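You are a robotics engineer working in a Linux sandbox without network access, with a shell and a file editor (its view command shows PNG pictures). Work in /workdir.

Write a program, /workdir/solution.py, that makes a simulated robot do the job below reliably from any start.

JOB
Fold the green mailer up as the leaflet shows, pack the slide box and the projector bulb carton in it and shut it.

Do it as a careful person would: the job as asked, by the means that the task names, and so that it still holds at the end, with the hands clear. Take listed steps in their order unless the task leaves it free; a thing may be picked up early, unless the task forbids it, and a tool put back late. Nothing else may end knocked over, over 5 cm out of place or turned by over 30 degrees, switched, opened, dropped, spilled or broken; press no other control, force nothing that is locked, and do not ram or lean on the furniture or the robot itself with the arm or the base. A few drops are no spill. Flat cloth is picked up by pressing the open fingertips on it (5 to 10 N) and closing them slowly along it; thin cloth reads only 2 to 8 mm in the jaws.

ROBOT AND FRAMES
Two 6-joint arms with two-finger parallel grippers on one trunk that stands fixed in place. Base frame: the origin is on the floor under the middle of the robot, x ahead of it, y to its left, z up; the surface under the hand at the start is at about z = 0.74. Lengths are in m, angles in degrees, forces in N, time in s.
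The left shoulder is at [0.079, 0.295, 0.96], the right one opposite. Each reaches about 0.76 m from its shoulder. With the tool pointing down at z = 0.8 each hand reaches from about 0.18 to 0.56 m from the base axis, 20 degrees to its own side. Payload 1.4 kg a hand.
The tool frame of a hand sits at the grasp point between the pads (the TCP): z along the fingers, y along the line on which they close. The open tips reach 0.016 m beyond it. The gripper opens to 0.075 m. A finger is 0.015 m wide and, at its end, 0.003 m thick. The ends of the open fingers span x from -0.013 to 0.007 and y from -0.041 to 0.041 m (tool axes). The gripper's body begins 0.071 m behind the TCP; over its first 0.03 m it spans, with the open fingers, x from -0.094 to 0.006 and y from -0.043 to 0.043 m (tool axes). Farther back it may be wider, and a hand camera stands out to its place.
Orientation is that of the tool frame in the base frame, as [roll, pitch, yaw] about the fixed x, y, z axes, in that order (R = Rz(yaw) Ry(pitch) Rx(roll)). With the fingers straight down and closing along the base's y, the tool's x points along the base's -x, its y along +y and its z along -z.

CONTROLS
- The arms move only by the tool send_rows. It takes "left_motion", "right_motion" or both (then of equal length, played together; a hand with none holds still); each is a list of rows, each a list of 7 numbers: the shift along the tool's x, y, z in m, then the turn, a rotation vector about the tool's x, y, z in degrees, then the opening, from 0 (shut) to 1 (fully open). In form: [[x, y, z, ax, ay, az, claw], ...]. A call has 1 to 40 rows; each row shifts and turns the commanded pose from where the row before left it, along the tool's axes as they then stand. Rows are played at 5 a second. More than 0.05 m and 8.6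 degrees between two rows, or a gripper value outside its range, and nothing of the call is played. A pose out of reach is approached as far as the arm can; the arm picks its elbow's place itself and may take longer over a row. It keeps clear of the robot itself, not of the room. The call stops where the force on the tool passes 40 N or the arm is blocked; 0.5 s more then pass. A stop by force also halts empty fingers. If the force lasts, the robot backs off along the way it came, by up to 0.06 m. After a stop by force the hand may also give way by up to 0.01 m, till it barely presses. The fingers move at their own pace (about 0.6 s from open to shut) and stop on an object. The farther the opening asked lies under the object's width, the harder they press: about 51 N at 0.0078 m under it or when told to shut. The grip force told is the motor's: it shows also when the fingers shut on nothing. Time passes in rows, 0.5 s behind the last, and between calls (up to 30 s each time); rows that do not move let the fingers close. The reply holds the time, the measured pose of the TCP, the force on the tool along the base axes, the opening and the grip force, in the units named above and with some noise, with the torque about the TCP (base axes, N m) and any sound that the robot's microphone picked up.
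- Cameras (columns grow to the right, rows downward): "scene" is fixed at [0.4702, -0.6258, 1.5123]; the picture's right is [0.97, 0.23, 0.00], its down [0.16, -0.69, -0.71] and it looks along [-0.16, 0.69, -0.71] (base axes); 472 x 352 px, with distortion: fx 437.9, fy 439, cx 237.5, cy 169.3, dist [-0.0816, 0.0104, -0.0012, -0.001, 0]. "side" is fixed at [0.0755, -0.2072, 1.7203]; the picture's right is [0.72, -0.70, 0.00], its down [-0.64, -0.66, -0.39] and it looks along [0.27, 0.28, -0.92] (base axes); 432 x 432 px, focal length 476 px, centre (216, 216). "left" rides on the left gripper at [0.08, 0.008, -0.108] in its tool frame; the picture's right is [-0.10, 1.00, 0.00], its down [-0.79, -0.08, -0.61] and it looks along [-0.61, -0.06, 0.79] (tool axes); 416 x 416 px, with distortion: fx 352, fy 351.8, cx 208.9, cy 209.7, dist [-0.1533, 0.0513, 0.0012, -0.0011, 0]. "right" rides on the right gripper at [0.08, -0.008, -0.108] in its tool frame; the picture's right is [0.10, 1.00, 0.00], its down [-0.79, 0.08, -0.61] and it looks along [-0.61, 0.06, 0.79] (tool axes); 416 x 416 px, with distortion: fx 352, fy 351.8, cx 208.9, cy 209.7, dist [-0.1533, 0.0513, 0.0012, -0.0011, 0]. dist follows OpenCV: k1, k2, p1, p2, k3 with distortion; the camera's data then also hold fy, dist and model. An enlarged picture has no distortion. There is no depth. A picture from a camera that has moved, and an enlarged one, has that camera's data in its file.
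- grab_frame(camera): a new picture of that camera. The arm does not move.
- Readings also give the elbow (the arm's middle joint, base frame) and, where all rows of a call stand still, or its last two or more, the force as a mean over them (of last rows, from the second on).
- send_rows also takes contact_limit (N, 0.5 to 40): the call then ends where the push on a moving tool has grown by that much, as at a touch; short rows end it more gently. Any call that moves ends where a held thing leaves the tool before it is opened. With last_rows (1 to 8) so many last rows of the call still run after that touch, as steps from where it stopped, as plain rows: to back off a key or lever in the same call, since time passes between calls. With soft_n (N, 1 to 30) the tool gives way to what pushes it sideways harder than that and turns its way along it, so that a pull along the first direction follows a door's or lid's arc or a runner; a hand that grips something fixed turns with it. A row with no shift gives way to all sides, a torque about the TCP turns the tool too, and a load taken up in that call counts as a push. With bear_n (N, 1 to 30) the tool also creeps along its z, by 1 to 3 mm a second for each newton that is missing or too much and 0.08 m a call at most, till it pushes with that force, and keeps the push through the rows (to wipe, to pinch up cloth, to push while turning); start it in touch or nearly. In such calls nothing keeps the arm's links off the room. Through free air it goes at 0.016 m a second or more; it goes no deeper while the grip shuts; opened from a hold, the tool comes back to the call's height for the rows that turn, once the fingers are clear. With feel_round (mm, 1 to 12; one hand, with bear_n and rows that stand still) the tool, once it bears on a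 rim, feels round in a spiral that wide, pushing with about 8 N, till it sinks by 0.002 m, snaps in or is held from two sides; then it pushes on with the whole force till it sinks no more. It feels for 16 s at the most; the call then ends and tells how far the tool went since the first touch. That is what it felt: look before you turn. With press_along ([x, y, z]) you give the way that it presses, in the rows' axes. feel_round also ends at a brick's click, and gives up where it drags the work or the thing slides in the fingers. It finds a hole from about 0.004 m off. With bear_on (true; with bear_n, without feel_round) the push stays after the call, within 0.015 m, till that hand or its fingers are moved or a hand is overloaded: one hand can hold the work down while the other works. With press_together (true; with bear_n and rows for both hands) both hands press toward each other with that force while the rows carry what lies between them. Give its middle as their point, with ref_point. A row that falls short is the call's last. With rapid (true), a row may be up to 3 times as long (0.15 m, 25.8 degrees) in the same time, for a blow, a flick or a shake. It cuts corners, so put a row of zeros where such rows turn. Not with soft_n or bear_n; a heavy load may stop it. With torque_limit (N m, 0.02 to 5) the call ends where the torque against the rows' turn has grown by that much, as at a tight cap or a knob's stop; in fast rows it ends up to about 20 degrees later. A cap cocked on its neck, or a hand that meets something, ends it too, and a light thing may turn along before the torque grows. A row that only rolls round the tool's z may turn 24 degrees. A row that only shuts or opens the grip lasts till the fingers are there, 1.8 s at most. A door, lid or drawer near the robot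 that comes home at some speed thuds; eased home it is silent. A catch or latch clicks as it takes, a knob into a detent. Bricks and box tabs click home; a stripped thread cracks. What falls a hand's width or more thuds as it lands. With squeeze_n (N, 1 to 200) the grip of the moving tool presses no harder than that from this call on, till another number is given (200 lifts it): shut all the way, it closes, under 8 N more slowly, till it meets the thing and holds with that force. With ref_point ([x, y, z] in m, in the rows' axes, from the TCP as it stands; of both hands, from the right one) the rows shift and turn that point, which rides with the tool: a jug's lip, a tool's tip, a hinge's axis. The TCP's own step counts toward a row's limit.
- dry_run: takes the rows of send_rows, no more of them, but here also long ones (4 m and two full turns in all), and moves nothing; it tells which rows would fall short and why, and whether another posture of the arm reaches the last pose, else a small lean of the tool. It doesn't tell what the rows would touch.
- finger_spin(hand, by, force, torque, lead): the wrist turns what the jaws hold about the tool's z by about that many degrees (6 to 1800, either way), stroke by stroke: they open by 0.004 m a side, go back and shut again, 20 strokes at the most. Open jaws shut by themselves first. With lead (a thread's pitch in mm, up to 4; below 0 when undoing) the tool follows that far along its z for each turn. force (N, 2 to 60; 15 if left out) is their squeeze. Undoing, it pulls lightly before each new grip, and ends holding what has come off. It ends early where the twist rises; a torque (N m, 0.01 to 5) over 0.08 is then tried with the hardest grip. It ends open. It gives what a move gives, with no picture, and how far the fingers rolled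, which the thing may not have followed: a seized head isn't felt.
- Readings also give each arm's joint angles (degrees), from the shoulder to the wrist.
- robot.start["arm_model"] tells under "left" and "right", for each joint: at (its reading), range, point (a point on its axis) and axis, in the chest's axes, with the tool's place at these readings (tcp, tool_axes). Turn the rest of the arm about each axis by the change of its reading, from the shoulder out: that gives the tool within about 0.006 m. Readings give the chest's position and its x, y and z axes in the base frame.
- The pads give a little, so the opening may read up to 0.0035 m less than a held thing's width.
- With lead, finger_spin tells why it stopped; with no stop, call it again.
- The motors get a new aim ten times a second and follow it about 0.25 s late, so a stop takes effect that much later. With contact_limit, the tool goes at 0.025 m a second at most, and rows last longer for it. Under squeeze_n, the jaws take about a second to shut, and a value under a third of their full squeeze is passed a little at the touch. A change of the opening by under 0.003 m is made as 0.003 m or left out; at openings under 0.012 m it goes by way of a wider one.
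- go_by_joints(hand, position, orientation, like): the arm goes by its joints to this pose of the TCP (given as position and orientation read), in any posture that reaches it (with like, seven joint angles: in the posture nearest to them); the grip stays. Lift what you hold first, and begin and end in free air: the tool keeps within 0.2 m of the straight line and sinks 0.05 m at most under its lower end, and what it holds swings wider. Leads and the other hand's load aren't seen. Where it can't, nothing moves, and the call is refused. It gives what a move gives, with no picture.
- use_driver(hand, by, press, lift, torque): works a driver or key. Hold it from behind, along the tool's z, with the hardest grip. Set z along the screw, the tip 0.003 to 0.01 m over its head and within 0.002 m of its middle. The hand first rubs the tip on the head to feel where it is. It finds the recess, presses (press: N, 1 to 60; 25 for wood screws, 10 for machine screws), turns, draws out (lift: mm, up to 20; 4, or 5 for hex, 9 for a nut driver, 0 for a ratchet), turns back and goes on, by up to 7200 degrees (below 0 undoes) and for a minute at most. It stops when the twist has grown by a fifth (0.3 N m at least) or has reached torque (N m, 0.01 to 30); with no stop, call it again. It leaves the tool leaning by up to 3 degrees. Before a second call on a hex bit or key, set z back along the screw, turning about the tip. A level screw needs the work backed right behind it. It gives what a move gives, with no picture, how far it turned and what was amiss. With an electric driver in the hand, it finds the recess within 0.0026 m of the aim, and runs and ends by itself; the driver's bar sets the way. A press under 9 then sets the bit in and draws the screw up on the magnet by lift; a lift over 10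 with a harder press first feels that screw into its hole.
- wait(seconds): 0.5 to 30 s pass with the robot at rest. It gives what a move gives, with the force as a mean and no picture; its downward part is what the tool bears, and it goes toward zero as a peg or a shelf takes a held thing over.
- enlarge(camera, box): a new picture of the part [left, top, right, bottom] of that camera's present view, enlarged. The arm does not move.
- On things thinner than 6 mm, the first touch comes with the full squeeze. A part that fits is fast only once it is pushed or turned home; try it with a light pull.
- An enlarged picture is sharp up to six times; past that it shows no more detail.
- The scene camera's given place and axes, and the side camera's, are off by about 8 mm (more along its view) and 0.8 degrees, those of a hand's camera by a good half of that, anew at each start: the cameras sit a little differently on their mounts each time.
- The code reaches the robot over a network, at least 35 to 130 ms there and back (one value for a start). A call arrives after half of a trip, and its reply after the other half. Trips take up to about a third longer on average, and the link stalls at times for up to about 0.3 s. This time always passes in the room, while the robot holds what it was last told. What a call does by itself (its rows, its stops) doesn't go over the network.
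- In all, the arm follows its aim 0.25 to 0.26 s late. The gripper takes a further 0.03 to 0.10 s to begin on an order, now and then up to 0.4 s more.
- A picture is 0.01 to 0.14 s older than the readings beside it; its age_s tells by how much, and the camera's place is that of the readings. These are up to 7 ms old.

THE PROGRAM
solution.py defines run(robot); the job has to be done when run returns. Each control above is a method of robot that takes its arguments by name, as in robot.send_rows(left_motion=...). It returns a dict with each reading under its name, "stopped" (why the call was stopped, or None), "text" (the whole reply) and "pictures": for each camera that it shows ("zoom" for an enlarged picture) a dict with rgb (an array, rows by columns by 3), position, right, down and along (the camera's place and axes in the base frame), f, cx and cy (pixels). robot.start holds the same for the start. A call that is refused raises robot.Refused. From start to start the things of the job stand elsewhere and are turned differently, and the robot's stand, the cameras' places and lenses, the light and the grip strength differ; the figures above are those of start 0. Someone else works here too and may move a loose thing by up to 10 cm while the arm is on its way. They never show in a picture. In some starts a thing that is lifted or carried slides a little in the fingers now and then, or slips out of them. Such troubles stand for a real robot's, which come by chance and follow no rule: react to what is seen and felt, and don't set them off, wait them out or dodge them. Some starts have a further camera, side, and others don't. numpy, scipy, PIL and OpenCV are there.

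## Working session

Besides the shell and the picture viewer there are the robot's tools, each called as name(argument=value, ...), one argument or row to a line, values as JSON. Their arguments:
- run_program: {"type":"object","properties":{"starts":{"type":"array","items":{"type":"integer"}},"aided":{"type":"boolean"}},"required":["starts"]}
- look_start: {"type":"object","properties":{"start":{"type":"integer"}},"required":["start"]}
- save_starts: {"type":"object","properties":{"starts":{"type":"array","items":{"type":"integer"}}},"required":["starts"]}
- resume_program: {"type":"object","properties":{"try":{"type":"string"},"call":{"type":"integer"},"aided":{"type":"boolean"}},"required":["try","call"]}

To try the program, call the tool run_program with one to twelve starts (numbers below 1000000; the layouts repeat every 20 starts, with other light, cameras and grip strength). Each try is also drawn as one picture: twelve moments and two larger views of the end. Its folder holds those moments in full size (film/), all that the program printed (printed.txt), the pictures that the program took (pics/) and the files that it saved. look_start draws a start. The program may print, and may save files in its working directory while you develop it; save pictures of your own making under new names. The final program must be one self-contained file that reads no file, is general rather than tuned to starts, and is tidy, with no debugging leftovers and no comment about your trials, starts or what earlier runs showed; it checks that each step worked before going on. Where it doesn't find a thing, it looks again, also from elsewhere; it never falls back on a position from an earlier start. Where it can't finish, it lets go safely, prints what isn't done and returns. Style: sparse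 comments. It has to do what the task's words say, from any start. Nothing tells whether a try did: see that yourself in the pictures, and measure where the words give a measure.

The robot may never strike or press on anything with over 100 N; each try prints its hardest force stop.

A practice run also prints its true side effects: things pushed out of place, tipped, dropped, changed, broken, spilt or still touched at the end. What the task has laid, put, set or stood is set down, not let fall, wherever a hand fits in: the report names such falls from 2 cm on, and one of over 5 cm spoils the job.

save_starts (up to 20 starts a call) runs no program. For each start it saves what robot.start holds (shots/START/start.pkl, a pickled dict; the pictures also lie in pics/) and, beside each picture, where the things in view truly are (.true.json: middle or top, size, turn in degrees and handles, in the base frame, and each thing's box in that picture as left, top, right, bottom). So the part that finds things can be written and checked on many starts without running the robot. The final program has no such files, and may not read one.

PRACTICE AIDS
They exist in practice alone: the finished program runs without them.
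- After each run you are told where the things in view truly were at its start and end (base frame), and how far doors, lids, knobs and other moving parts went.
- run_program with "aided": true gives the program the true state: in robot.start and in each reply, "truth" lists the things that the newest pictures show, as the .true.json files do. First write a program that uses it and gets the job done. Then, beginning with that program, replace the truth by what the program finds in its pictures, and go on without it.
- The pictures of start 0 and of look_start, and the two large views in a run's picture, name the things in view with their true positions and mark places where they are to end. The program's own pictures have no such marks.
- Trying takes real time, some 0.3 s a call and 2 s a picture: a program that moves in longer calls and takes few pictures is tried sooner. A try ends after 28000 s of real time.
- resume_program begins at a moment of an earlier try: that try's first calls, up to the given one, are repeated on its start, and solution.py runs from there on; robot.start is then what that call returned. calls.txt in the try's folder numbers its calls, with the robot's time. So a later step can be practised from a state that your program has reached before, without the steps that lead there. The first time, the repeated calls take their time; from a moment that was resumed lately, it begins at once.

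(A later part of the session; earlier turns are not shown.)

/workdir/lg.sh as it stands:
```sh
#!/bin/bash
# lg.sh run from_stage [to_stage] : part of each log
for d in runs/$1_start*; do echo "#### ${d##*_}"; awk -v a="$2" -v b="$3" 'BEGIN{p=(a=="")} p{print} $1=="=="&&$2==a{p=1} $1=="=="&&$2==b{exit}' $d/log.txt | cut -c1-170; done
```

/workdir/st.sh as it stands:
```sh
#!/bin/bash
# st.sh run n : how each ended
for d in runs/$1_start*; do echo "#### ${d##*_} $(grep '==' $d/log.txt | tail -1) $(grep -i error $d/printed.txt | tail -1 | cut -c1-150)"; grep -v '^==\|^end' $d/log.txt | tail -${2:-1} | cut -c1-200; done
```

run_program(
  starts=[16,10,20,37,28,22,23,25,27,32],
  aided=true,
)

```text
start 16: the program ran to its end; ended at 772 s after 540 calls; force stops 0; side effects: none; picture: runs/132_start16/film.png
truly, at the start (base frame, m): green mailer middle [0.414, -0.036, 0.741], turned -57.0 degrees; slide box middle [0.598, 0.247, 0.749], turned -161.0 degrees; green mailer inside top [0.417, -0.034, 0.743], turned -57.0 degrees; projector bulb carton middle [0.622, -0.124, 0.749], turned -128.0 degrees; green mailer front wall middle [0.344, -0.082, 0.741], turned to 0.0 degrees (shut 90.0, open 0.0); green mailer right front ear middle [0.401, -0.168, 0.741], turned to -0.0 degrees (shut 90.0, open 0.0); green mailer left front ear middle [0.288, 0.004, 0.741], turned to -0.0 degrees (shut 90.0, open 0.0); green mailer right outer wall middle [0.477, -0.133, 0.741], turned to -0.0 degrees (shut 90.0, open 0.0); steel wing nut middle [0.444, 0.646, 0.917], turned -90.0 degrees; green mailer left outer wall middle [0.35, 0.06, 0.741], turned to -0.0 degrees (shut 90.0, open 0.0); green mailer right wall top middle [0.497, -0.163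, 0.741], turned to -0.0 degrees (shut 90.0, open 0.0); worn impeller middle [0.37, 0.51, 0.753], turned -90.0 degrees; green mailer right inner wall middle [0.516, -0.193, 0.741], turned to -0.0 degrees (shut 90.0, open 0.0); green mailer left wall top middle [0.33, 0.09, 0.741], turned to -0.0 degrees (shut 90.0, open 0.0); green mailer back wall middle [0.484, 0.01, 0.741], turned to -0.0 degrees (shut 90.0, open 0.0); green mailer right back ear middle [0.539, -0.077, 0.741], turned to 0.0 degrees (shut 90.0, open 0.0)
truly, at the end (base frame, m): green mailer middle [0.347, 0.008, 0.741], turned -87.0 degrees; slide box middle [0.351, 0.009, 0.752], turned 94.0 degrees; green mailer inside top [0.351, 0.008, 0.743], turned -87.0 degrees; projector bulb carton middle [0.348, 0.01, 0.771], turned -87.0 degrees; knurled panel nut middle [0.36, -0.501, 0.755], turned -90.0 degrees; knurled panel nut middle [0.36, -0.559, 0.755], turned -90.0 degrees; cartridge fuse middle [0.421, -0.53, 0.761], turned -90.0 degrees; steel wing nut middle [0.444, 0.646, 0.917], turned -90.0 degrees; cartridge fuse middle [0.469, -0.53, 0.761], turned -90.0 degrees; fuse parts board middle [0.45, -0.53, 0.752], turned -90.0 degrees; pump strainer middle [0.475, 0.7, 0.904], turned -90.0 degrees; main plug middle [0.54, -0.53, 0.772], turned -90.0 degrees; pump housing middle [0.484, 0.692, 0.869], turned -90.0 degrees; scrap tray middle [0.55, 0.465, 0.754], turned -90.0 degrees; pump gasket middle [0.475, 0.7, 0.841], turned -90.0 degrees; green mailer left wall top middle [0.343, 0.088, 0.807], turned to 88.5 degrees (shut 90.0, open 0.0)
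truly, parts that move: green mailer front wall turns from 90 (shut) to 0 (open) degrees: 0 at the start, -1.9 to 144.2 on the way, 89.2 at the end; green mailer right front ear turns from 90 (shut) to 0 (open) degrees: -0 at the start, -17 to 172 on the way, 89.5 at the end; green mailer left front ear turns from 90 (shut) to 0 (open) degrees: -0 at the start, -17 to 172 on the way, 89.5 at the end; green mailer right outer wall turns from 90 (shut) to 0 (open) degrees: -0 at the start, -3.3 to 90.5 on the way, 89.6 at the end; green mailer left outer wall turns from 90 (shut) to 0 (open) degrees: -0 at the start, -0.1 to 90.6 on the way, 89.6 at the end; green mailer right wall top turns from 90 (shut) to 0 (open) degrees: -0 at the start, -0.6 to 99.1 on the way, 83.3 at the end; green mailer right inner wall turns from 90 (shut) to 0 (open) degrees: -0 at the start, -0.1 to 107.2 on the way, 96 at the end; green mailer left wall top turns from 90 (shut) to 0 (open) degrees: -0 at the start, -0 to 96.9 on the way, 88.5 at the end

start 10: the program ran to its end; ended at 776 s after 548 calls; force stops 0; side effects: none; picture: runs/132_start10/film.png
truly, at the start (base frame, m): green mailer middle [0.383, -0.015, 0.741], turned -104.0 degrees; slide box middle [0.535, 0.141, 0.749], turned -19.0 degrees; green mailer inside top [0.387, -0.016, 0.743], turned -104.0 degrees; projector bulb carton middle [0.511, -0.297, 0.749], turned 53.0 degrees; steel wing nut middle [0.444, 0.646, 0.917], turned -90.0 degrees; knurled panel nut middle [0.36, -0.559, 0.755], turned -90.0 degrees; worn impeller middle [0.37, 0.51, 0.753], turned -90.0 degrees; knurled panel nut middle [0.36, -0.501, 0.755], turned -90.0 degrees; cartridge fuse middle [0.421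, -0.53, 0.761], turned -90.0 degrees; pump strainer middle [0.475, 0.7, 0.904], turned -90.0 degrees; pump housing middle [0.484, 0.692, 0.869], turned -90.0 degrees; cartridge fuse middle [0.469, -0.53, 0.761], turned -90.0 degrees; fuse parts board middle [0.45, -0.53, 0.752], turned -90.0 degrees; pump gasket middle [0.475, 0.7, 0.841], turned -90.0 degrees; pump motor middle [0.475, 0.7, 0.828], turned -90.0 degrees; scrap tray middle [0.55, 0.465, 0.754], turned -90.0 degrees
truly, at the end (base frame, m): green mailer middle [0.359, 0.005, 0.741], turned -89.0 degrees; slide box middle [0.36, 0.004, 0.752], turned -89.0 degrees; green mailer inside top [0.363, 0.005, 0.743], turned -89.0 degrees; projector bulb carton middle [0.36, 0.005, 0.771], turned 90.0 degrees; knurled panel nut middle [0.36, -0.501, 0.755], turned -90.0 degrees; worn impeller middle [0.37, 0.51, 0.753], turned -90.0 degrees; knurled panel nut middle [0.36, -0.559, 0.755], turned -90.0 degrees; cartridge fuse middle [0.421, -0.53, 0.761], turned -90.0 degrees; steel wing nut middle [0.444, 0.646, 0.917], turned -90.0 degrees; cartridge fuse middle [0.469, -0.53, 0.761], turned -90.0 degrees; fuse parts board middle [0.45, -0.53, 0.752], turned -90.0 degrees; main plug middle [0.54, -0.53, 0.772], turned -90.0 degrees; pump strainer middle [0.475, 0.7, 0.904], turned -90.0 degrees; pump housing middle [0.484, 0.692, 0.869], turned -90.0 degrees; scrap tray middle [0.55, 0.465, 0.754], turned -90.0 degrees; pump gasket middle [0.475, 0.7, 0.841], turned -90.0 degrees
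truly, parts that move: green mailer right inner wall turns from 90 (shut) to 0 (open) degrees: -0 at the start, -0 to 109.9 on the way, 95.3 at the end; green mailer right wall top turns from 90 (shut) to 0 (open) degrees: -0 at the start, -0.9 to 99.1 on the way, 84 at the end; green mailer back wall turns from 90 (shut) to 0 (open) degrees: -0 at the start, -0 to 95.4 on the way, 91.2 at the end; green mailer right back ear turns from 90 (shut) to 0 (open) degrees: 0 at the start, -16 to 172 on the way, 89.5 at the end; green mailer front wall turns from 90 (shut) to 0 (open) degrees: 0 at the start, 0 to 145.1 on the way, 89.2 at the end; green mailer right outer wall turns from 90 (shut) to 0 (open) degrees: -0 at the start, -1.4 to 90.5 on the way, 89.6 at the end; green mailer left back ear turns from 90 (shut) to 0 (open) degrees: 0 at the start, -15.3 to 169.2 on the way, 89.5 at the end; green mailer left outer wall turns from 90 (shut) to 0 (open) degrees: -0 at the start, -0.1 to 90.6 on the way, 89.6 at the end

start 20: the program ran to its end; ended at 953 s after 666 calls; force stops 0; side effects: none; picture: runs/132_start20/film.png
truly, at the start (base frame, m): green mailer middle [0.27, 0.08, 0.741], turned -87.0 degrees; slide box middle [0.387, 0.28, 0.749], turned 113.0 degrees; green mailer inside top [0.274, 0.08, 0.743], turned -87.0 degrees; projector bulb carton middle [0.422, -0.182, 0.749], turned -169.0 degrees; green mailer right outer wall middle [0.275, -0.036, 0.741], turned to -0.0 degrees (shut 90.0, open 0.0); green mailer right wall top middle [0.277, -0.072, 0.741], turned to -0.0 degrees (shut 90.0, open 0.0); green mailer right inner wall middle [0.279, -0.107, 0.741], turned to -0.0 degrees (shut 90.0, open 0.0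); green mailer right front ear middle [0.192, -0.026, 0.741], turned to -0.0 degrees (shut 90.0, open 0.0); green mailer right back ear middle [0.357, -0.019, 0.741], turned to 0.0 degrees (shut 90.0, open 0.0); green mailer front wall middle [0.187, 0.076, 0.741], turned to 0.0 degrees (shut 90.0, open 0.0); green mailer back wall middle [0.354, 0.083, 0.741], turned to -0.0 degrees (shut 90.0, open 0.0); green mailer right lid wing middle [0.441, -0.009, 0.741], turned to 0.0 degrees (shut 90.0, open 0.0); green mailer left outer wall middle [0.265, 0.196, 0.741], turned to -0.0 degrees (shut 90.0, open 0.0); green mailer left wall top middle [0.264, 0.231, 0.741], turned to -0.0 degrees (shut 90.0, open 0.0); green mailer left back ear middle [0.348, 0.186, 0.741], turned to 0.0 degrees (shut 90.0, open 0.0); green mailer lid middle [0.437, 0.087, 0.741], turned to -0.0 degrees (shut 90.0, open 0.0)
truly, at the end (base frame, m): green mailer middle [0.402, 0.005, 0.741], turned -98.0 degrees; slide box middle [0.4, 0.004, 0.752], turned 82.0 degrees; green mailer inside top [0.406, 0.005, 0.743], turned -98.0 degrees; projector bulb carton middle [0.402, 0.007, 0.771], turned -98.0 degrees; cartridge fuse middle [0.271, -0.48, 0.761], turned -90.0 degrees; cartridge fuse middle [0.319, -0.48, 0.761], turned -90.0 degrees; knurled panel nut middle [0.21, -0.451, 0.755], turned -90.0 degrees; main plug middle [0.39, -0.48, 0.772], turned -90.0 degrees; fuse parts board middle [0.3, -0.48, 0.752], turned -90.0 degrees; knurled panel nut middle [0.21, -0.509, 0.755], turned -90.0 degrees; worn impeller middle [0.22, 0.56, 0.753], turned -90.0 degrees; scrap tray middle [0.4, 0.515, 0.754], turned -90.0 degrees; steel wing nut middle [0.294, 0.696, 0.917], turned -90.0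 degrees; pump strainer middle [0.325, 0.75, 0.904], turned -90.0 degrees; steel wing nut middle [0.387, 0.75, 0.917], turned -90.0 degrees; panel cover middle [0.208, -0.73, 0.751], turned -90.0 degrees
truly, parts that move: green mailer right outer wall turns from 90 (shut) to 0 (open) degrees: -0 at the start, -1.7 to 90.5 on the way, 89.6 at the end; green mailer right wall top turns from 90 (shut) to 0 (open) degrees: -0 at the start, -1.1 to 99.2 on the way, 83.3 at the end; green mailer right inner wall turns from 90 (shut) to 0 (open) degrees: -0 at the start, -0 to 109.4 on the way, 96 at the end; green mailer right front ear turns from 90 (shut) to 0 (open) degrees: -0 at the start, -14.7 to 172 on the way, 89.5 at the end; green mailer right back ear turns from 90 (shut) to 0 (open) degrees: 0 at the start, -14.8 to 168.1 on the way, 89.5 at the end; green mailer front wall turns from 90 (shut) to 0 (open) degrees: 0 at the start, 0 to 143.6 on the way, 90.8 at the end; green mailer back wall turns from 90 (shut) to 0 (open) degrees: -0 at the start, -0 to 101.5 on the way, 91.1 at the end; green mailer right lid wing turns from 90 (shut) to 0 (open) degrees: 0 at the start, -1 to 172 on the way, 97.4 at the end

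start 37: the program ran to its end; ended at 850 s after 599 calls; force stops 0; side effects: none; picture: runs/132_start37/film.png
truly, at the start (base frame, m): green mailer middle [0.283, 0.124, 0.741], turned -66.0 degrees; slide box middle [0.388, 0.392, 0.749], turned -74.0 degrees; green mailer inside top [0.286, 0.125, 0.743], turned -66.0 degrees; projector bulb carton middle [0.385, -0.162, 0.749], turned 47.0 degrees; green mailer right front ear middle [0.25, -0.004, 0.741], turned to -0.0 degrees (shut 90.0, open 0.0); green mailer right wall top middle [0.345, -0.015, 0.741], turned to -0.0 degrees (shut 90.0, open 0.0); green mailer right outer wall middle [0.331, 0.018, 0.741], turned to -0.0 degrees (shut 90.0, open 0.0); green mailer right inner wall middle [0.36, -0.046, 0.741], turned to -0.0 degrees (shut 90.0, open 0.0); green mailer left back ear middle [0.316, 0.251, 0.741], turned to 0.0 degrees (shut 90.0, open 0.0); green mailer front wall middle [0.207, 0.089, 0.741], turned to 0.0 degrees (shut 90.0, open 0.0); green mailer left outer wall middle [0.235, 0.229, 0.741], turned to -0.0 degrees (shut 90.0, open 0.0); green mailer left wall top middle [0.22, 0.262, 0.741], turned to -0.0 degrees (shut 90.0, open 0.0); green mailer right back ear middle [0.4, 0.064, 0.741], turned to 0.0 degrees (shut 90.0, open 0.0); green mailer left inner wall middle [0.206, 0.294, 0.741], turned to -0.0 degrees (shut 90.0, open 0.0); green mailer left lid wing middle [0.395, 0.28, 0.741], turned to 0.0 degrees (shut 90.0, open 0.0); green mailer back wall middle [0.359, 0.158, 0.741], turned to -0.0 degrees (shut 90.0, open 0.0)
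truly, at the end (base frame, m): green mailer middle [0.385, 0.002, 0.741], turned -91.0 degrees; slide box middle [0.386, 0.001, 0.752], turned -91.0 degrees; green mailer inside top [0.389, 0.002, 0.743], turned -91.0 degrees; projector bulb carton middle [0.388, 0.003, 0.771], turned 89.0 degrees; cartridge fuse middle [0.271, -0.38, 0.761], turned -90.0 degrees; cartridge fuse middle [0.319, -0.38, 0.761], turned -90.0 degrees; main plug middle [0.39, -0.38, 0.772], turned -90.0 degrees; knurled panel nut middle [0.21, -0.409, 0.755], turned -90.0 degrees; fuse parts board middle [0.3, -0.38, 0.752], turned -90.0 degrees; knurled panel nut middle [0.21, -0.351, 0.755], turned -90.0 degrees; panel cover middle [0.208, -0.63, 0.751], turned -90.0 degrees; scrap tray middle [0.4, 0.615, 0.754], turned -90.0 degrees; fuse panel middle [0.375, -0.63, 0.763], turned -90.0 degrees; green mailer left wall top middle [0.387, 0.082, 0.807], turned to 82.3 degrees (shut 90.0, open 0.0); fuse panel leaflet middle [0.589, -0.63, 0.873], turned -90.0 degrees; green mailer right wall top middle [0.384, -0.078, 0.807], turned to 85.3 degrees (shut 90.0, open 0.0)
truly, parts that move: green mailer right front ear turns from 90 (shut) to 0 (open) degrees: -0 at the start, -30.1 to 172 on the way, 89.5 at the end; green mailer right wall top turns from 90 (shut) to 0 (open) degrees: -0 at the start, -0.8 to 99.1 on the way, 85.3 at the end; green mailer right outer wall turns from 90 (shut) to 0 (open) degrees: -0 at the start, -4.3 to 90.5 on the way, 89.6 at the end; green mailer right inner wall turns from 90 (shut) to 0 (open) degrees: -0 at the start, -0 to 110 on the way, 94 at the end; green mailer left back ear turns from 90 (shut) to 0 (open) degrees: 0 at the start, -21.2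 to 171.4 on the way, 89.5 at the end; green mailer front wall turns from 90 (shut) to 0 (open) degrees: 0 at the start, 0 to 149.2 on the way, 89.2 at the end; green mailer left outer wall turns from 90 (shut) to 0 (open) degrees: -0 at the start, -0.9 to 90.6 on the way, 89.6 at the end; green mailer left wall top turns from 90 (shut) to 0 (open) degrees: -0 at the start, -0 to 96.3 on the way, 82.3 at the end

start 28: the program ran to its end; ended at 134 s after 155 calls; force stops 0; side effects: none; picture: runs/132_start28/film.png
truly, at the start (base frame, m): green mailer middle [0.279, -0.001, 0.741], turned -83.0 degrees; slide box middle [0.383, 0.339, 0.749], turned -109.0 degrees; green mailer inside top [0.283, 0.0, 0.743], turned -83.0 degrees; projector bulb carton middle [0.42, -0.165, 0.749], turned -68.0 degrees; green mailer right outer wall middle [0.294, -0.116, 0.741], turned to -0.0 degrees (shut 90.0, open 0.0); green mailer right wall top middle [0.298, -0.151, 0.741], turned to -0.0 degrees (shut 90.0, open 0.0); green mailer right back ear middle [0.374, -0.092, 0.741], turned to 0.0 degrees (shut 90.0, open 0.0); green mailer left back ear middle [0.349, 0.111, 0.741], turned to 0.0 degrees (shut 90.0, open 0.0); green mailer right inner wall middle [0.303, -0.186, 0.741], turned to -0.0 degrees (shut 90.0, open 0.0); green mailer left lid wing middle [0.432, 0.115, 0.741], turned to 0.0 degrees (shut 90.0, open 0.0); green mailer left wall top middle [0.261, 0.15, 0.741], turned to -0.0 degrees (shut 90.0, open 0.0); green mailer left inner wall middle [0.256, 0.185, 0.741], turned to -0.0 degrees (shut 90.0, open 0.0); green mailer left outer wall middle [0.265, 0.114, 0.741], turned to -0.0 degrees (shut 90.0, open 0.0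); green mailer back wall middle [0.363, 0.01, 0.741], turned to -0.0 degrees (shut 90.0, open 0.0); green mailer right lid wing middle [0.456, -0.075, 0.741], turned to 0.0 degrees (shut 90.0, open 0.0); green mailer front wall middle [0.196, -0.011, 0.741], turned to 0.0 degrees (shut 90.0, open 0.0)
truly, at the end (base frame, m): green mailer middle [0.279, -0.001, 0.741], turned -83.0 degrees; slide box middle [0.383, 0.339, 0.749], turned -109.0 degrees; green mailer inside top [0.283, 0.0, 0.743], turned -83.0 degrees; projector bulb carton middle [0.42, -0.165, 0.749], turned -68.0 degrees; cartridge fuse middle [0.271, -0.38, 0.761], turned -90.0 degrees; cartridge fuse middle [0.319, -0.38, 0.761], turned -90.0 degrees; knurled panel nut middle [0.21, -0.409, 0.755], turned -90.0 degrees; main plug middle [0.39, -0.38, 0.772], turned -90.0 degrees; fuse parts board middle [0.3, -0.38, 0.752], turned -90.0 degrees; knurled panel nut middle [0.21, -0.351, 0.755], turned -90.0 degrees; scrap tray middle [0.4, 0.615, 0.754], turned -90.0 degrees; panel cover middle [0.208, -0.63, 0.751], turned -90.0 degrees; green mailer right inner wall middle [0.303, -0.186, 0.741], turned to -0.0 degrees (shut 90.0, open 0.0); fuse panel middle [0.375, -0.63, 0.763], turned -90.0 degrees; green mailer left inner wall middle [0.256, 0.185, 0.741], turned to -0.0 degrees (shut 90.0, open 0.0); worn impeller middle [0.22, 0.66, 0.753], turned -90.0 degrees
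truly, parts that move: green mailer right outer wall turns from 90 (shut) to 0 (open) degrees: -0 at the start, -0 to -0 on the way, -0 at the end; green mailer right wall top turns from 90 (shut) to 0 (open) degrees: -0 at the start, -0 to -0 on the way, -0 at the end; green mailer right back ear turns from 90 (shut) to 0 (open) degrees: 0 at the start, 0 to 0 on the way, 0 at the end; green mailer left back ear turns from 90 (shut) to 0 (open) degrees: 0 at the start, 0 to 0 on the way, 0 at the end; green mailer right inner wall turns from 90 (shut) to 0 (open) degrees: -0 at the start, -0 to -0 on the way, -0 at the end; green mailer left lid wing turns from 90 (shut) to 0 (open) degrees: 0 at the start, 0 to 0 on the way, 0 at the end; green mailer left wall top turns from 90 (shut) to 0 (open) degrees: -0 at the start, -0 to -0 on the way, -0 at the end; green mailer left inner wall turns from 90 (shut) to 0 (open) degrees: -0 at the start, -0 to -0 on the way, -0 at the end

start 22: the program ran to its end; ended at 798 s after 536 calls; force stops 0; side effects: none; picture: runs/132_start22/film.png
truly, at the start (base frame, m): green mailer middle [0.349, 0.02, 0.741], turned -69.0 degrees; slide box middle [0.473, 0.265, 0.749], turned 4.0 degrees; green mailer inside top [0.352, 0.021, 0.743], turned -69.0 degrees; projector bulb carton middle [0.544, -0.142, 0.749], turned -158.0 degrees; knurled panel nut middle [0.31, -0.459, 0.755], turned -90.0 degrees; cartridge fuse middle [0.371, -0.43, 0.761], turned -90.0 degrees; cartridge fuse middle [0.419, -0.43, 0.761], turned -90.0 degrees; knurled panel nut middle [0.31, -0.401, 0.755], turned -90.0 degrees; fuse parts board middle [0.4, -0.43, 0.752], turned -90.0 degrees; main plug middle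 [0.49, -0.43, 0.772], turned -90.0 degrees; panel cover middle [0.308, -0.68, 0.751], turned -90.0 degrees; worn impeller middle [0.32, 0.61, 0.753], turned -90.0 degrees; fuse panel middle [0.475, -0.68, 0.763], turned -90.0 degrees; scrap tray middle [0.5, 0.565, 0.754], turned -90.0 degrees; pump strainer middle [0.425, 0.8, 0.904], turned -90.0 degrees; pump housing middle [0.434, 0.792, 0.869], turned -90.0 degrees
truly, at the end (base frame, m): green mailer middle [0.373, 0.002, 0.741], turned -91.0 degrees; slide box middle [0.378, 0.006, 0.752], turned -91.0 degrees; knurled panel nut middle [0.31, -0.401, 0.755], turned -90.0 degrees; knurled panel nut middle [0.31, -0.459, 0.755], turned -90.0 degrees; cartridge fuse middle [0.371, -0.43, 0.761], turned -90.0 degrees; cartridge fuse middle [0.419, -0.43, 0.761], turned -90.0 degrees; fuse parts board middle [0.4, -0.43, 0.752], turned -90.0 degrees; main plug middle [0.49, -0.43, 0.772], turned -90.0 degrees; worn impeller middle [0.32, 0.61, 0.753], turned -90.0 degrees; scrap tray middle [0.5, 0.565, 0.754], turned -90.0 degrees; panel cover middle [0.308, -0.68, 0.751], turned -90.0 degrees; green mailer left wall top middle [0.374, 0.082, 0.807], turned to 79.6 degrees (shut 90.0, open 0.0); green mailer right wall top middle [0.372, -0.078, 0.807], turned to 82.2 degrees (shut 90.0, open 0.0); green mailer left outer wall middle [0.374, 0.086, 0.774], turned to 89.7 degrees (shut 90.0, open 0.0); green mailer right front ear middle [0.343, -0.078, 0.773], turned to 89.5 degrees (shut 90.0, open 0.0); green mailer right outer wall middle [0.372, -0.081, 0.774], turned to 89.6 degrees (shut 90.0, open 0.0)
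truly, parts that move: green mailer left inner wall turns from 90 (shut) to 0 (open) degrees: -0 at the start, -0 to 109.8 on the way, 99.7 at the end; green mailer left wall top turns from 90 (shut) to 0 (open) degrees: -0 at the start, -0 to 90.4 on the way, 79.6 at the end; green mailer left outer wall turns from 90 (shut) to 0 (open) degrees: -0 at the start, -0.5 to 90.5 on the way, 89.7 at the end; green mailer back wall turns from 90 (shut) to 0 (open) degrees: -0 at the start, -0.1 to 91.2 on the way, 91.1 at the end; green mailer left back ear turns from 90 (shut) to 0 (open) degrees: 0 at the start, -14.8 to 169.2 on the way, 89.5 at the end; green mailer lid turns from 90 (shut) to 0 (open) degrees: -0 at the start, -5.7 to 91.5 on the way, 91.5 at the end; green mailer right back ear turns from 90 (shut) to 0 (open) degrees: 0 at the start, -14.4 to 172 on the way, 89.5 at the end; green mailer left lid wing turns from 90 (shut) to 0 (open) degrees: 0 at the start, -3.5 to 172 on the way, 97.5 at the end

start 23: the program ran to its end; ended at 828 s after 569 calls; force stops 0; side effects: none; picture: runs/132_start23/film.png
truly, at the start (base frame, m): green mailer middle [0.31, -0.07, 0.741], turned -66.0 degrees; slide box middle [0.501, 0.238, 0.749], turned 115.0 degrees; green mailer inside top [0.313, -0.069, 0.743], turned -66.0 degrees; projector bulb carton middle [0.541, -0.211, 0.749], turned 42.0 degrees; steel wing nut middle [0.394, 0.646, 0.917], turned -90.0 degrees; worn impeller middle [0.32, 0.51, 0.753], turned -90.0 degrees; pump strainer middle [0.425, 0.7, 0.904], turned -90.0 degrees; pump housing middle [0.434, 0.692, 0.869], turned -90.0 degrees; pump gasket middle [0.425, 0.7, 0.841], turned -90.0 degrees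; scrap tray middle [0.5, 0.465, 0.754], turned -90.0 degrees; pump motor middle [0.425, 0.7, 0.828], turned -90.0 degrees; knurled panel nut middle [0.31, -0.501, 0.755], turned -90.0 degrees; knurled panel nut middle [0.31, -0.559, 0.755], turned -90.0 degrees; cartridge fuse middle [0.371, -0.53, 0.761], turned -90.0 degrees; cartridge fuse middle [0.419, -0.53, 0.761], turned -90.0 degrees; fuse parts board middle [0.4, -0.53, 0.752], turned -90.0 degrees
truly, at the end (base frame, m): green mailer middle [0.366, -0.002, 0.741], turned -90.0 degrees; slide box middle [0.371, -0.004, 0.752], turned 89.0 degrees; green mailer inside top [0.37, -0.002, 0.743], turned -90.0 degrees; projector bulb carton middle [0.367, -0.003, 0.771], turned 90.0 degrees; knurled panel nut middle [0.31, -0.501, 0.755], turned -90.0 degrees; worn impeller middle [0.32, 0.51, 0.753], turned -90.0 degrees; cartridge fuse middle [0.371, -0.53, 0.761], turned -90.0 degrees; knurled panel nut middle [0.31, -0.559, 0.755], turned -90.0 degrees; steel wing nut middle [0.394, 0.646, 0.917], turned -90.0 degrees; cartridge fuse middle [0.419, -0.53, 0.761], turned -90.0 degrees; fuse parts board middle [0.4, -0.53, 0.752], turned -90.0 degrees; main plug middle [0.49, -0.53, 0.772], turned -90.0 degrees; scrap tray middle [0.5, 0.465, 0.754], turned -90.0 degrees; pump strainer middle [0.425, 0.7, 0.904], turned -90.0 degrees; pump housing middle [0.434, 0.692, 0.869], turned -90.0 degrees; steel wing nut middle [0.487, 0.7, 0.917], turned -90.0 degrees
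truly, parts that move: green mailer right inner wall turns from 90 (shut) to 0 (open) degrees: -0 at the start, -0 to 109.2 on the way, 86.5 at the end; green mailer right front ear turns from 90 (shut) to 0 (open) degrees: -0 at the start, -20.2 to 172 on the way, 89.5 at the end; green mailer right wall top turns from 90 (shut) to 0 (open) degrees: -0 at the start, -0.7 to 99 on the way, 92.9 at the end; green mailer right outer wall turns from 90 (shut) to 0 (open) degrees: -0 at the start, -2.7 to 90.5 on the way, 89.6 at the end; green mailer back wall turns from 90 (shut) to 0 (open) degrees: -0 at the start, -0 to 92.7 on the way, 91.2 at the end; green mailer right back ear turns from 90 (shut) to 0 (open) degrees: 0 at the start, -14.9 to 172 on the way, 89.5 at the end; green mailer lid turns from 90 (shut) to 0 (open) degrees: -0 at the start, -11.7 to 91.5 on the way, 91.5 at the end; green mailer left back ear turns from 90 (shut) to 0 (open) degrees: 0 at the start, -15.5 to 172 on the way, 89.5 at the end

start 25: the program ran to its end; ended at 800 s after 547 calls; force stops 0; side effects: none; picture: runs/132_start25/film.png
truly, at the start (base frame, m): green mailer middle [0.377, 0.095, 0.741], turned -79.0 degrees; slide box middle [0.543, 0.329, 0.749], turned -109.0 degrees; green mailer inside top [0.381, 0.096, 0.743], turned -79.0 degrees; projector bulb carton middle [0.558, -0.146, 0.749], turned 4.0 degrees; cartridge fuse middle [0.371, -0.43, 0.761], turned -90.0 degrees; cartridge fuse middle [0.419, -0.43, 0.761], turned -90.0 degrees; knurled panel nut middle [0.31, -0.459, 0.755], turned -90.0 degrees; knurled panel nut middle [0.31, -0.401, 0.755], turned -90.0 degrees; worn impeller middle [0.32, 0.61, 0.753],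 turned -90.0 degrees; fuse parts board middle [0.4, -0.43, 0.752], turned -90.0 degrees; main plug middle [0.49, -0.43, 0.772], turned -90.0 degrees; pump strainer middle [0.425, 0.8, 0.904], turned -90.0 degrees; pump housing middle [0.434, 0.792, 0.869], turned -90.0 degrees; pump gasket middle [0.425, 0.8, 0.841], turned -90.0 degrees; panel cover middle [0.308, -0.68, 0.751], turned -90.0 degrees; scrap tray middle [0.5, 0.565, 0.754], turned -90.0 degrees
truly, at the end (base frame, m): green mailer middle [0.363, 0.008, 0.741], turned -88.0 degrees; slide box middle [0.365, 0.006, 0.752], turned 92.0 degrees; green mailer inside top [0.367, 0.008, 0.743], turned -88.0 degrees; projector bulb carton middle [0.363, 0.01, 0.771], turned 92.0 degrees; knurled panel nut middle [0.31, -0.401, 0.755], turned -90.0 degrees; knurled panel nut middle [0.31, -0.459, 0.755], turned -90.0 degrees; cartridge fuse middle [0.371, -0.43, 0.761], turned -90.0 degrees; cartridge fuse middle [0.419, -0.43, 0.761], turned -90.0 degrees; fuse parts board middle [0.4, -0.43, 0.752], turned -90.0 degrees; main plug middle [0.49, -0.43, 0.772], turned -90.0 degrees; worn impeller middle [0.32, 0.61, 0.753], turned -90.0 degrees; panel cover middle [0.308, -0.68, 0.751], turned -90.0 degrees; scrap tray middle [0.5, 0.565, 0.754], turned -90.0 degrees; green mailer left wall top middle [0.36, 0.088, 0.807], turned to 80.4 degrees (shut 90.0, open 0.0); green mailer right wall top middle [0.365, -0.072, 0.807], turned to 82.8 degrees (shut 90.0, open 0.0); green mailer left front ear middle [0.331, 0.087, 0.773], turned to 89.5 degrees (shut 90.0, open 0.0)
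truly, parts that move: green mailer left inner wall turns from 90 (shut) to 0 (open) degrees: -0 at the start, -0 to 109.9 on the way, 98.9 at the end; green mailer left wall top turns from 90 (shut) to 0 (open) degrees: -0 at the start, -0.1 to 93.1 on the way, 80.4 at the end; green mailer left outer wall turns from 90 (shut) to 0 (open) degrees: -0 at the start, -0.1 to 90.6 on the way, 89.6 at the end; green mailer left front ear turns from 90 (shut) to 0 (open) degrees: -0 at the start, -14.3 to 172 on the way, 89.5 at the end; green mailer back wall turns from 90 (shut) to 0 (open) degrees: -0 at the start, -0 to 95.2 on the way, 91.2 at the end; green mailer right back ear turns from 90 (shut) to 0 (open) degrees: 0 at the start, -14.7 to 172 on the way, 89.5 at the end; green mailer right outer wall turns from 90 (shut) to 0 (open) degrees: -0 at the start, -1 to 90.5 on the way, 89.6 at the end; green mailer front wall turns from 90 (shut) to 0 (open) degrees: 0 at the start, 0 to 143.4 on the way, 89.2 at the end

start 27: the program ran to its end; ended at 839 s after 594 calls; force stops 0; side effects: none; picture: runs/132_start27/film.png
truly, at the start (base frame, m): green mailer middle [0.281, 0.054, 0.741], turned -128.0 degrees; slide box middle [0.606, 0.294, 0.749], turned -17.0 degrees; green mailer inside top [0.284, 0.051, 0.743], turned -128.0 degrees; projector bulb carton middle [0.473, -0.245, 0.749], turned -37.0 degrees; knurled panel nut middle [0.26, -0.451, 0.755], turned -90.0 degrees; cartridge fuse middle [0.321, -0.48, 0.761], turned -90.0 degrees; knurled panel nut middle [0.26, -0.509, 0.755], turned -90.0 degrees; cartridge fuse middle [0.369, -0.48, 0.761], turned -90.0 degrees; fuse parts board middle [0.35, -0.48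, 0.752], turned -90.0 degrees; worn impeller middle [0.27, 0.56, 0.753], turned -90.0 degrees; main plug middle [0.44, -0.48, 0.772], turned -90.0 degrees; steel wing nut middle [0.344, 0.696, 0.917], turned -90.0 degrees; pump strainer middle [0.375, 0.75, 0.904], turned -90.0 degrees; scrap tray middle [0.45, 0.515, 0.754], turned -90.0 degrees; pump housing middle [0.384, 0.742, 0.869], turned -90.0 degrees; pump gasket middle [0.375, 0.75, 0.841], turned -90.0 degrees
truly, at the end (base frame, m): green mailer middle [0.372, 0.007, 0.741], turned -89.0 degrees; slide box middle [0.375, 0.006, 0.752], turned -89.0 degrees; green mailer inside top [0.376, 0.007, 0.743], turned -89.0 degrees; projector bulb carton middle [0.375, 0.008, 0.771], turned 92.0 degrees; knurled panel nut middle [0.26, -0.451, 0.755], turned -90.0 degrees; cartridge fuse middle [0.321, -0.48, 0.761], turned -90.0 degrees; knurled panel nut middle [0.26, -0.509, 0.755], turned -90.0 degrees; cartridge fuse middle [0.369, -0.48, 0.761], turned -90.0 degrees; fuse parts board middle [0.35, -0.48, 0.752], turned -90.0 degrees; main plug middle [0.44, -0.48, 0.772], turned -90.0 degrees; worn impeller middle [0.27, 0.56, 0.753], turned -90.0 degrees; steel wing nut middle [0.344, 0.696, 0.917], turned -90.0 degrees; scrap tray middle [0.45, 0.515, 0.754], turned -90.0 degrees; pump strainer middle [0.375, 0.75, 0.904], turned -90.0 degrees; pump housing middle [0.384, 0.742, 0.869], turned -90.0 degrees; pump gasket middle [0.375, 0.75, 0.841], turned -90.0 degrees
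truly, parts that move: green mailer left front ear turns from 90 (shut) to 0 (open) degrees: -0 at the start, -19.4 to 172 on the way, 89.5 at the end; green mailer left inner wall turns from 90 (shut) to 0 (open) degrees: -0 at the start, -0.1 to 109.1 on the way, 99.1 at the end; green mailer left wall top turns from 90 (shut) to 0 (open) degrees: -0 at the start, -0 to 91.2 on the way, 80.1 at the end; green mailer back wall turns from 90 (shut) to 0 (open) degrees: -0 at the start, -0 to 101.2 on the way, 91.2 at the end; green mailer left back ear turns from 90 (shut) to 0 (open) degrees: 0 at the start, -15 to 172 on the way, 89.5 at the end; green mailer lid turns from 90 (shut) to 0 (open) degrees: -0 at the start, -6.5 to 91.5 on the way, 91.5 at the end; green mailer left lid wing turns from 90 (shut) to 0 (open) degrees: 0 at the start, -0.7 to 172 on the way, 98 at the end; green mailer left outer wall turns from 90 (shut) to 0 (open) degrees: -0 at the start, -0.6 to 90.6 on the way, 89.7 at the end

start 32: the program ran to its end; ended at 779 s after 575 calls; force stops 0; side effects: none; picture: runs/132_start32/film.png
truly, at the start (base frame, m): green mailer middle [0.323, 0.011, 0.741], turned -102.0 degrees; slide box middle [0.522, 0.168, 0.749], turned -6.0 degrees; green mailer inside top [0.327, 0.01, 0.743], turned -102.0 degrees; projector bulb carton middle [0.497, -0.241, 0.749], turned 120.0 degrees; cartridge fuse middle [0.321, -0.53, 0.761], turned -90.0 degrees; cartridge fuse middle [0.369, -0.53, 0.761], turned -90.0 degrees; knurled panel nut middle [0.26, -0.501, 0.755], turned -90.0 degrees; knurled panel nut middle [0.26, -0.559, 0.755], turned -90.0 degrees; fuse parts board middle [0.35, -0.53, 0.752], turned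 -90.0 degrees; green mailer left inner wall middle [0.362, 0.194, 0.741], turned to -0.0 degrees (shut 90.0, open 0.0); main plug middle [0.44, -0.53, 0.772], turned -90.0 degrees; green mailer left wall top middle [0.355, 0.16, 0.741], turned to -0.0 degrees (shut 90.0, open 0.0); green mailer left outer wall middle [0.347, 0.125, 0.741], turned to -0.0 degrees (shut 90.0, open 0.0); green mailer left front ear middle [0.264, 0.129, 0.741], turned to -0.0 degrees (shut 90.0, open 0.0); green mailer left back ear middle [0.425, 0.094, 0.741], turned to 0.0 degrees (shut 90.0, open 0.0); green mailer left lid wing middle [0.505, 0.07, 0.741], turned to 0.0 degrees (shut 90.0, open 0.0)
truly, at the end (base frame, m): green mailer middle [0.376, 0.008, 0.741], turned -89.0 degrees; slide box middle [0.377, 0.012, 0.752], turned -88.0 degrees; green mailer inside top [0.38, 0.008, 0.743], turned -89.0 degrees; projector bulb carton middle [0.376, 0.01, 0.771], turned -87.0 degrees; knurled panel nut middle [0.26, -0.501, 0.755], turned -90.0 degrees; steel wing nut middle [0.344, 0.646, 0.917], turned -90.0 degrees; cartridge fuse middle [0.321, -0.53, 0.761], turned -90.0 degrees; worn impeller middle [0.27, 0.51, 0.753], turned -90.0 degrees; cartridge fuse middle [0.369, -0.53, 0.761], turned -90.0 degrees; knurled panel nut middle [0.26, -0.559, 0.755], turned -90.0 degrees; fuse parts board middle [0.35, -0.53, 0.752], turned -90.0 degrees; main plug middle [0.44, -0.53, 0.772], turned -90.0 degrees; scrap tray middle [0.45, 0.465, 0.754], turned -90.0 degrees; pump strainer middle [0.375, 0.7, 0.904], turned -90.0 degrees; pump housing middle [0.384, 0.692, 0.869], turned -90.0 degrees; steel wing nut middle [0.437, 0.7, 0.917], turned -90.0 degrees
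truly, parts that move: green mailer left inner wall turns from 90 (shut) to 0 (open) degrees: -0 at the start, -0.1 to 110.3 on the way, 96.5 at the end; green mailer left wall top turns from 90 (shut) to 0 (open) degrees: -0 at the start, -0 to 93.7 on the way, 82.8 at the end; green mailer left outer wall turns from 90 (shut) to 0 (open) degrees: -0 at the start, -0.2 to 90.6 on the way, 89.6 at the end; green mailer left front ear turns from 90 (shut) to 0 (open) degrees: -0 at the start, -17 to 171.6 on the way, 89.5 at the end; green mailer left back ear turns from 90 (shut) to 0 (open) degrees: 0 at the start, -15.3 to 165.7 on the way, 89.5 at the end; green mailer left lid wing turns from 90 (shut) to 0 (open) degrees: 0 at the start, -3.8 to 172 on the way, 97.1 at the end; green mailer back wall turns from 90 (shut) to 0 (open) degrees: -0 at the start, -0 to 93.9 on the way, 91.2 at the end; green mailer lid turns from 90 (shut) to 0 (open) degrees: -0 at the start, -6.4 to 91.5 on the way, 91.5 at the end
```

```bash
cd /workdir; ./st.sh 132 2; cat runs/132_start28/log.txt | cut -c1-200; grep -H "STOP\|Drawing\|TROUBLE\|SHORT" runs/132_*/log.txt | cut -c10-220
```

```text
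#### start10 == close 548 t=776 
lid l [-39 6 66] e [1 0 -1] g75.0 
 @546 shut [361 5] 1   li=88?
#### start16 == close 540 t=772 
lid l [-37 6 66] e [2 5 -1] g74.9 
 @538 shut [351 10] 3   li=88? tu=90? Rin=93/96
#### start20 == lid_flaps 566 t=840 
 @656 shut [400 5] -8  s0.5 li=55? tu=90? Rin=93/96
TROUBLE the crease 'lid' does not stay folded
#### start22 == close 536 t=798 
lid l [-36 10 66] e [-0 1 -1] g74.8 
 @534 shut [375 3] 0   li=90? Rin=93/97
#### start23 == close 569 t=828 
lid l [-37 7 66] e [0 3 -1] g74.6 
 @567 shut [367 -1] -1   li=90? Rin=93/86
#### start25 == close 547 t=800 
lid l [-36 7 66] e [3 0 -1] g75.0 
 @545 shut [359 6] 2   li=89? tu=90? Rin=93/97
#### start27 == close 594 t=839 
lid l [-36 6 66] e [4 1 -1] g75.0 
 @592 shut [365 10] 2   li=89? tu=90? Rin=93/96
#### start28 == survey 62 t=79 
 @145 item bulb  0.25 [450 -100 740] [-51 55 1 -81]
TROUBLE the bulb carton is not found
#### start32 == close 575 t=779 
lid l [-41 11 66] e [5 3 -1] g75.0 
 @573 shut [366 7] 1   li=90? tu=90? Rin=93/97
#### start37 == close 599 t=850 
lid l [-38 7 66] e [-1 1 -2] g74.7 
 @597 shut [373 2] -1   li=90?
survey [12, 11] 27 chi 0.50 0.74 [-2 -2 -0] [-1 0 -0 0 -4 0] [-0 0 -0 -0 -0 -2]
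== survey 62 t=79
 @68 item slide 0.98 [380 336 740] [1 -1 1 0]
 @74 item bulb  0.24 [386 -152 740] [-27 -24 1 88]
 @80 item bulb  0.23 [386 -151 740] [-28 -24 1 88]
 @89 item bulb  0.22 [344 -144 740] [-50 -60 1 88]
 @90 item bulb  0.17 [593 -554 740] [423 18 1 -59]
 @95 item bulb  0.18 [596 -556 740] [427 20 1 -57]
 @97 item bulb  0.21 [344 -142 740] [-52 -59 1 85]
 @106 item bulb  0.25 [334 -121 740] [-74 -60 1 89]
 @111 item bulb  0.25 [335 -122 740] [-73 -60 1 -89]
 @120 item bulb  0.33 [387 -155 740] [-24 -24 1 -89]
 @127 item bulb  0.33 [387 -155 740] [-24 -24 1 -89]
 @138 item bulb  0.25 [450 -101 740] [-50 55 1 -81]
 @145 item bulb  0.25 [450 -100 740] [-51 55 1 -81]
TROUBLE the bulb carton is not found
start20/log.txt:TROUBLE the crease 'lid' does not stay folded
start22/log.txt:STOP in row 2 (left hand): the held thing left the tool; the commanded pose i move<pry<pry_front<insist l [-83 69 27] F[3 -2 -1] q[40 57 73 76 71 -54]
start28/log.txt:TROUBLE the bulb carton is not found
start32/log.txt:STOP in row 6 (left hand): the held thing left the tool; the commanded pose i move<travel<clear<square l [155 307 22] F[-1 0 -1] q[0 39 98 28 91 1]
start32/log.txt:Drawing back, as a move ended early (stopped in row 6 (left hand): the held thing left the tool; the commanded pose is now the measured one).
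start32/log.txt:STOP in row 1 (left hand): the held thing left the tool; the commanded pose i move<withdraw<attempt<__exit__ l [154 305 21] F[3 -1 -1] q[0 39 99 27 91 1]
start37/log.txt:STOP in row 13 (left hand): the arm was blocked; the commanded pose is now th move<prop_back<side_wall<left_wall l [83 148 39] F[3 2 -1] q[-3 64 83 38 15 -9]
```

```bash
cd /workdir && ./lg.sh 132 pack 2>/dev/null | awk '/#### start20/{p=1} /#### start22/{p=0} p'; ls runs/132_start28 runs/132_start28/pics | head -60
```

```text
#### start20
 @520 pinch_lid [367 -7] -2   Lin=93?
over 12 l [42 5 211] e [-6 -2 5] g0.0 
over 46 l [12 5 198] e [-6 1 -5] g0.0 
over 80 l [1 5 175] e [-5 3 -9] g0.0 
over 102 l [5 5 160] e [-6 4 -10] g0.0 
 @531 overfold [369 -7] -2   tu=60
over 31 l [36 109 105] e [-4 -4 1] g0.0 
over 82 l [14 82 105] e [-3 -4 2] g0.0 
over 134 l [20 48 105] e [2 -3 3] g0.0 
over 175 l [44 33 105] e [-4 -2 -3] g0.0 
 @542 overfold [369 -7] -2   Lwi=99
pinched l [-52 48 44] e [-2 -1 -1] g3.0 
 @552 pinch_front [368 -8] -2   Lin=93/98
over 31 r [27 -109 100] e [-5 2 2] g0.0 
over 82 r [7 -82 98] e [-2 3 6] g0.0 
over 134 r [20 -48 105] e [5 1 7] g0.0 
over 175 r [44 -33 105] e [6 -1 9] g0.0 
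 @563 overfold [367 -7] -2   Rwi=98? Rin=93/96
== lid_flaps 566 t=840
 @573 lay_lid [368 -5] -2   li=3 tu=102
lid 15 l [17 8 147] e [-3 -2 -1] g31.8 
lid 30 l [0 8 128] e [2 -2 2] g35.5 
lid 45 l [-10 8 106] e [-4 -0 -2] g43.7 
lid 52 l [-12 8 97] e [-6 0 1] g47.4 
lid 59 l [-15 8 88] e [-6 1 -2] g49.2 
lid 67 l [-17 8 78] e [-9 2 -2] g48.5 
 @583 lay_lid [370 -4] -3   fr=89 li=76 tu=106/90 Rin=93?
 @588 shut [369 -4] -3   li=86 tu=90/62
lid l [-44 9 66] e [1 -1 3] g75.1 
 @596 shut [368 -1] -2  s0.5 li=53? tu=90? Rin=93/96
 @603 lay_lid [376 1] -4   li=70/74 tu=102/71 Rin=93?
lid 15 l [-12 8 99] e [-12 7 -18] g47.4 
lid 30 l [-12 8 99] e [-12 7 -18] g47.4 
lid 45 l [-12 8 99] e [-12 8 -18] g47.4 
lid 52 l [-12 8 97] e [-12 7 -18] g47.4 
lid 59 l [-15 8 88] e [-10 7 -15] g50.3 
lid 67 l [-17 8 78] e [-10 8 -12] g50.3 
 @613 lay_lid [381 3] -5   li=86 tu=106/68
 @618 shut [386 4] -5  s0.5 li=70/86 tu=90/55
lid l [-45 13 66] e [2 -1 3] g74.7 
 @626 shut [385 4] -5  s0.5 li=55? tu=90? Rin=93/96
 @633 lay_lid [394 5] -7   li=70/73 tu=102/69 Rin=93?
lid 15 l [-12 8 99] e [-13 6 -19] g46.6 
lid 30 l [-12 8 99] e [-13 6 -19] g46.6 
lid 45 l [-12 8 99] e [-13 7 -19] g46.6 
lid 52 l [-12 8 97] e [-12 7 -18] g46.6 
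lid 59 l [-15 8 88] e [-10 6 -17] g49.6 
lid 67 l [-17 8 78] e [-11 7 -12] g50.0 
 @643 lay_lid [398 5] -8   li=86 tu=106/67
 @648 shut [401 3] -9   li=88 tu=90/54
lid l [-46 14 66] e [2 0 3] g74.7 
 @656 shut [400 5] -8  s0.5 li=55? tu=90? Rin=93/96
TROUBLE the crease 'lid' does not stay folded
runs/132_start28:
calls.txt
cp_survey.pkl
film
film.png
item_068_sl.pkl
item_074_bu.pkl
item_080_bu.pkl
item_089_bu.pkl
item_090_bu.pkl
item_095_bu.pkl
item_097_bu.pkl
item_106_bu.pkl
item_111_bu.pkl
item_120_bu.pkl
item_127_bu.pkl
item_138_bu.pkl
item_145_bu.pkl
log.txt
pics
printed.txt
solution.py

runs/132_start28/pics:
000_left.json
000_left.png
000_right.json
000_right.png
000_scene.json
000_scene.png
000_side.json
000_side.png
002_scene.json
002_scene.png
003_right.json
003_right.png
004_left.json
004_left.png
005_side.json
005_side.png
006_zoom.json
006_zoom.png
007_zoom.json
007_zoom.png
009_left.json
009_left.png
012_left.json
012_left.png
014_left.json
014_left.png
017_left.json
017_left.png
019_left.json
019_left.png
022_left.json
022_left.png
024_left.json
024_left.png
026_left.json
026_left.png
```

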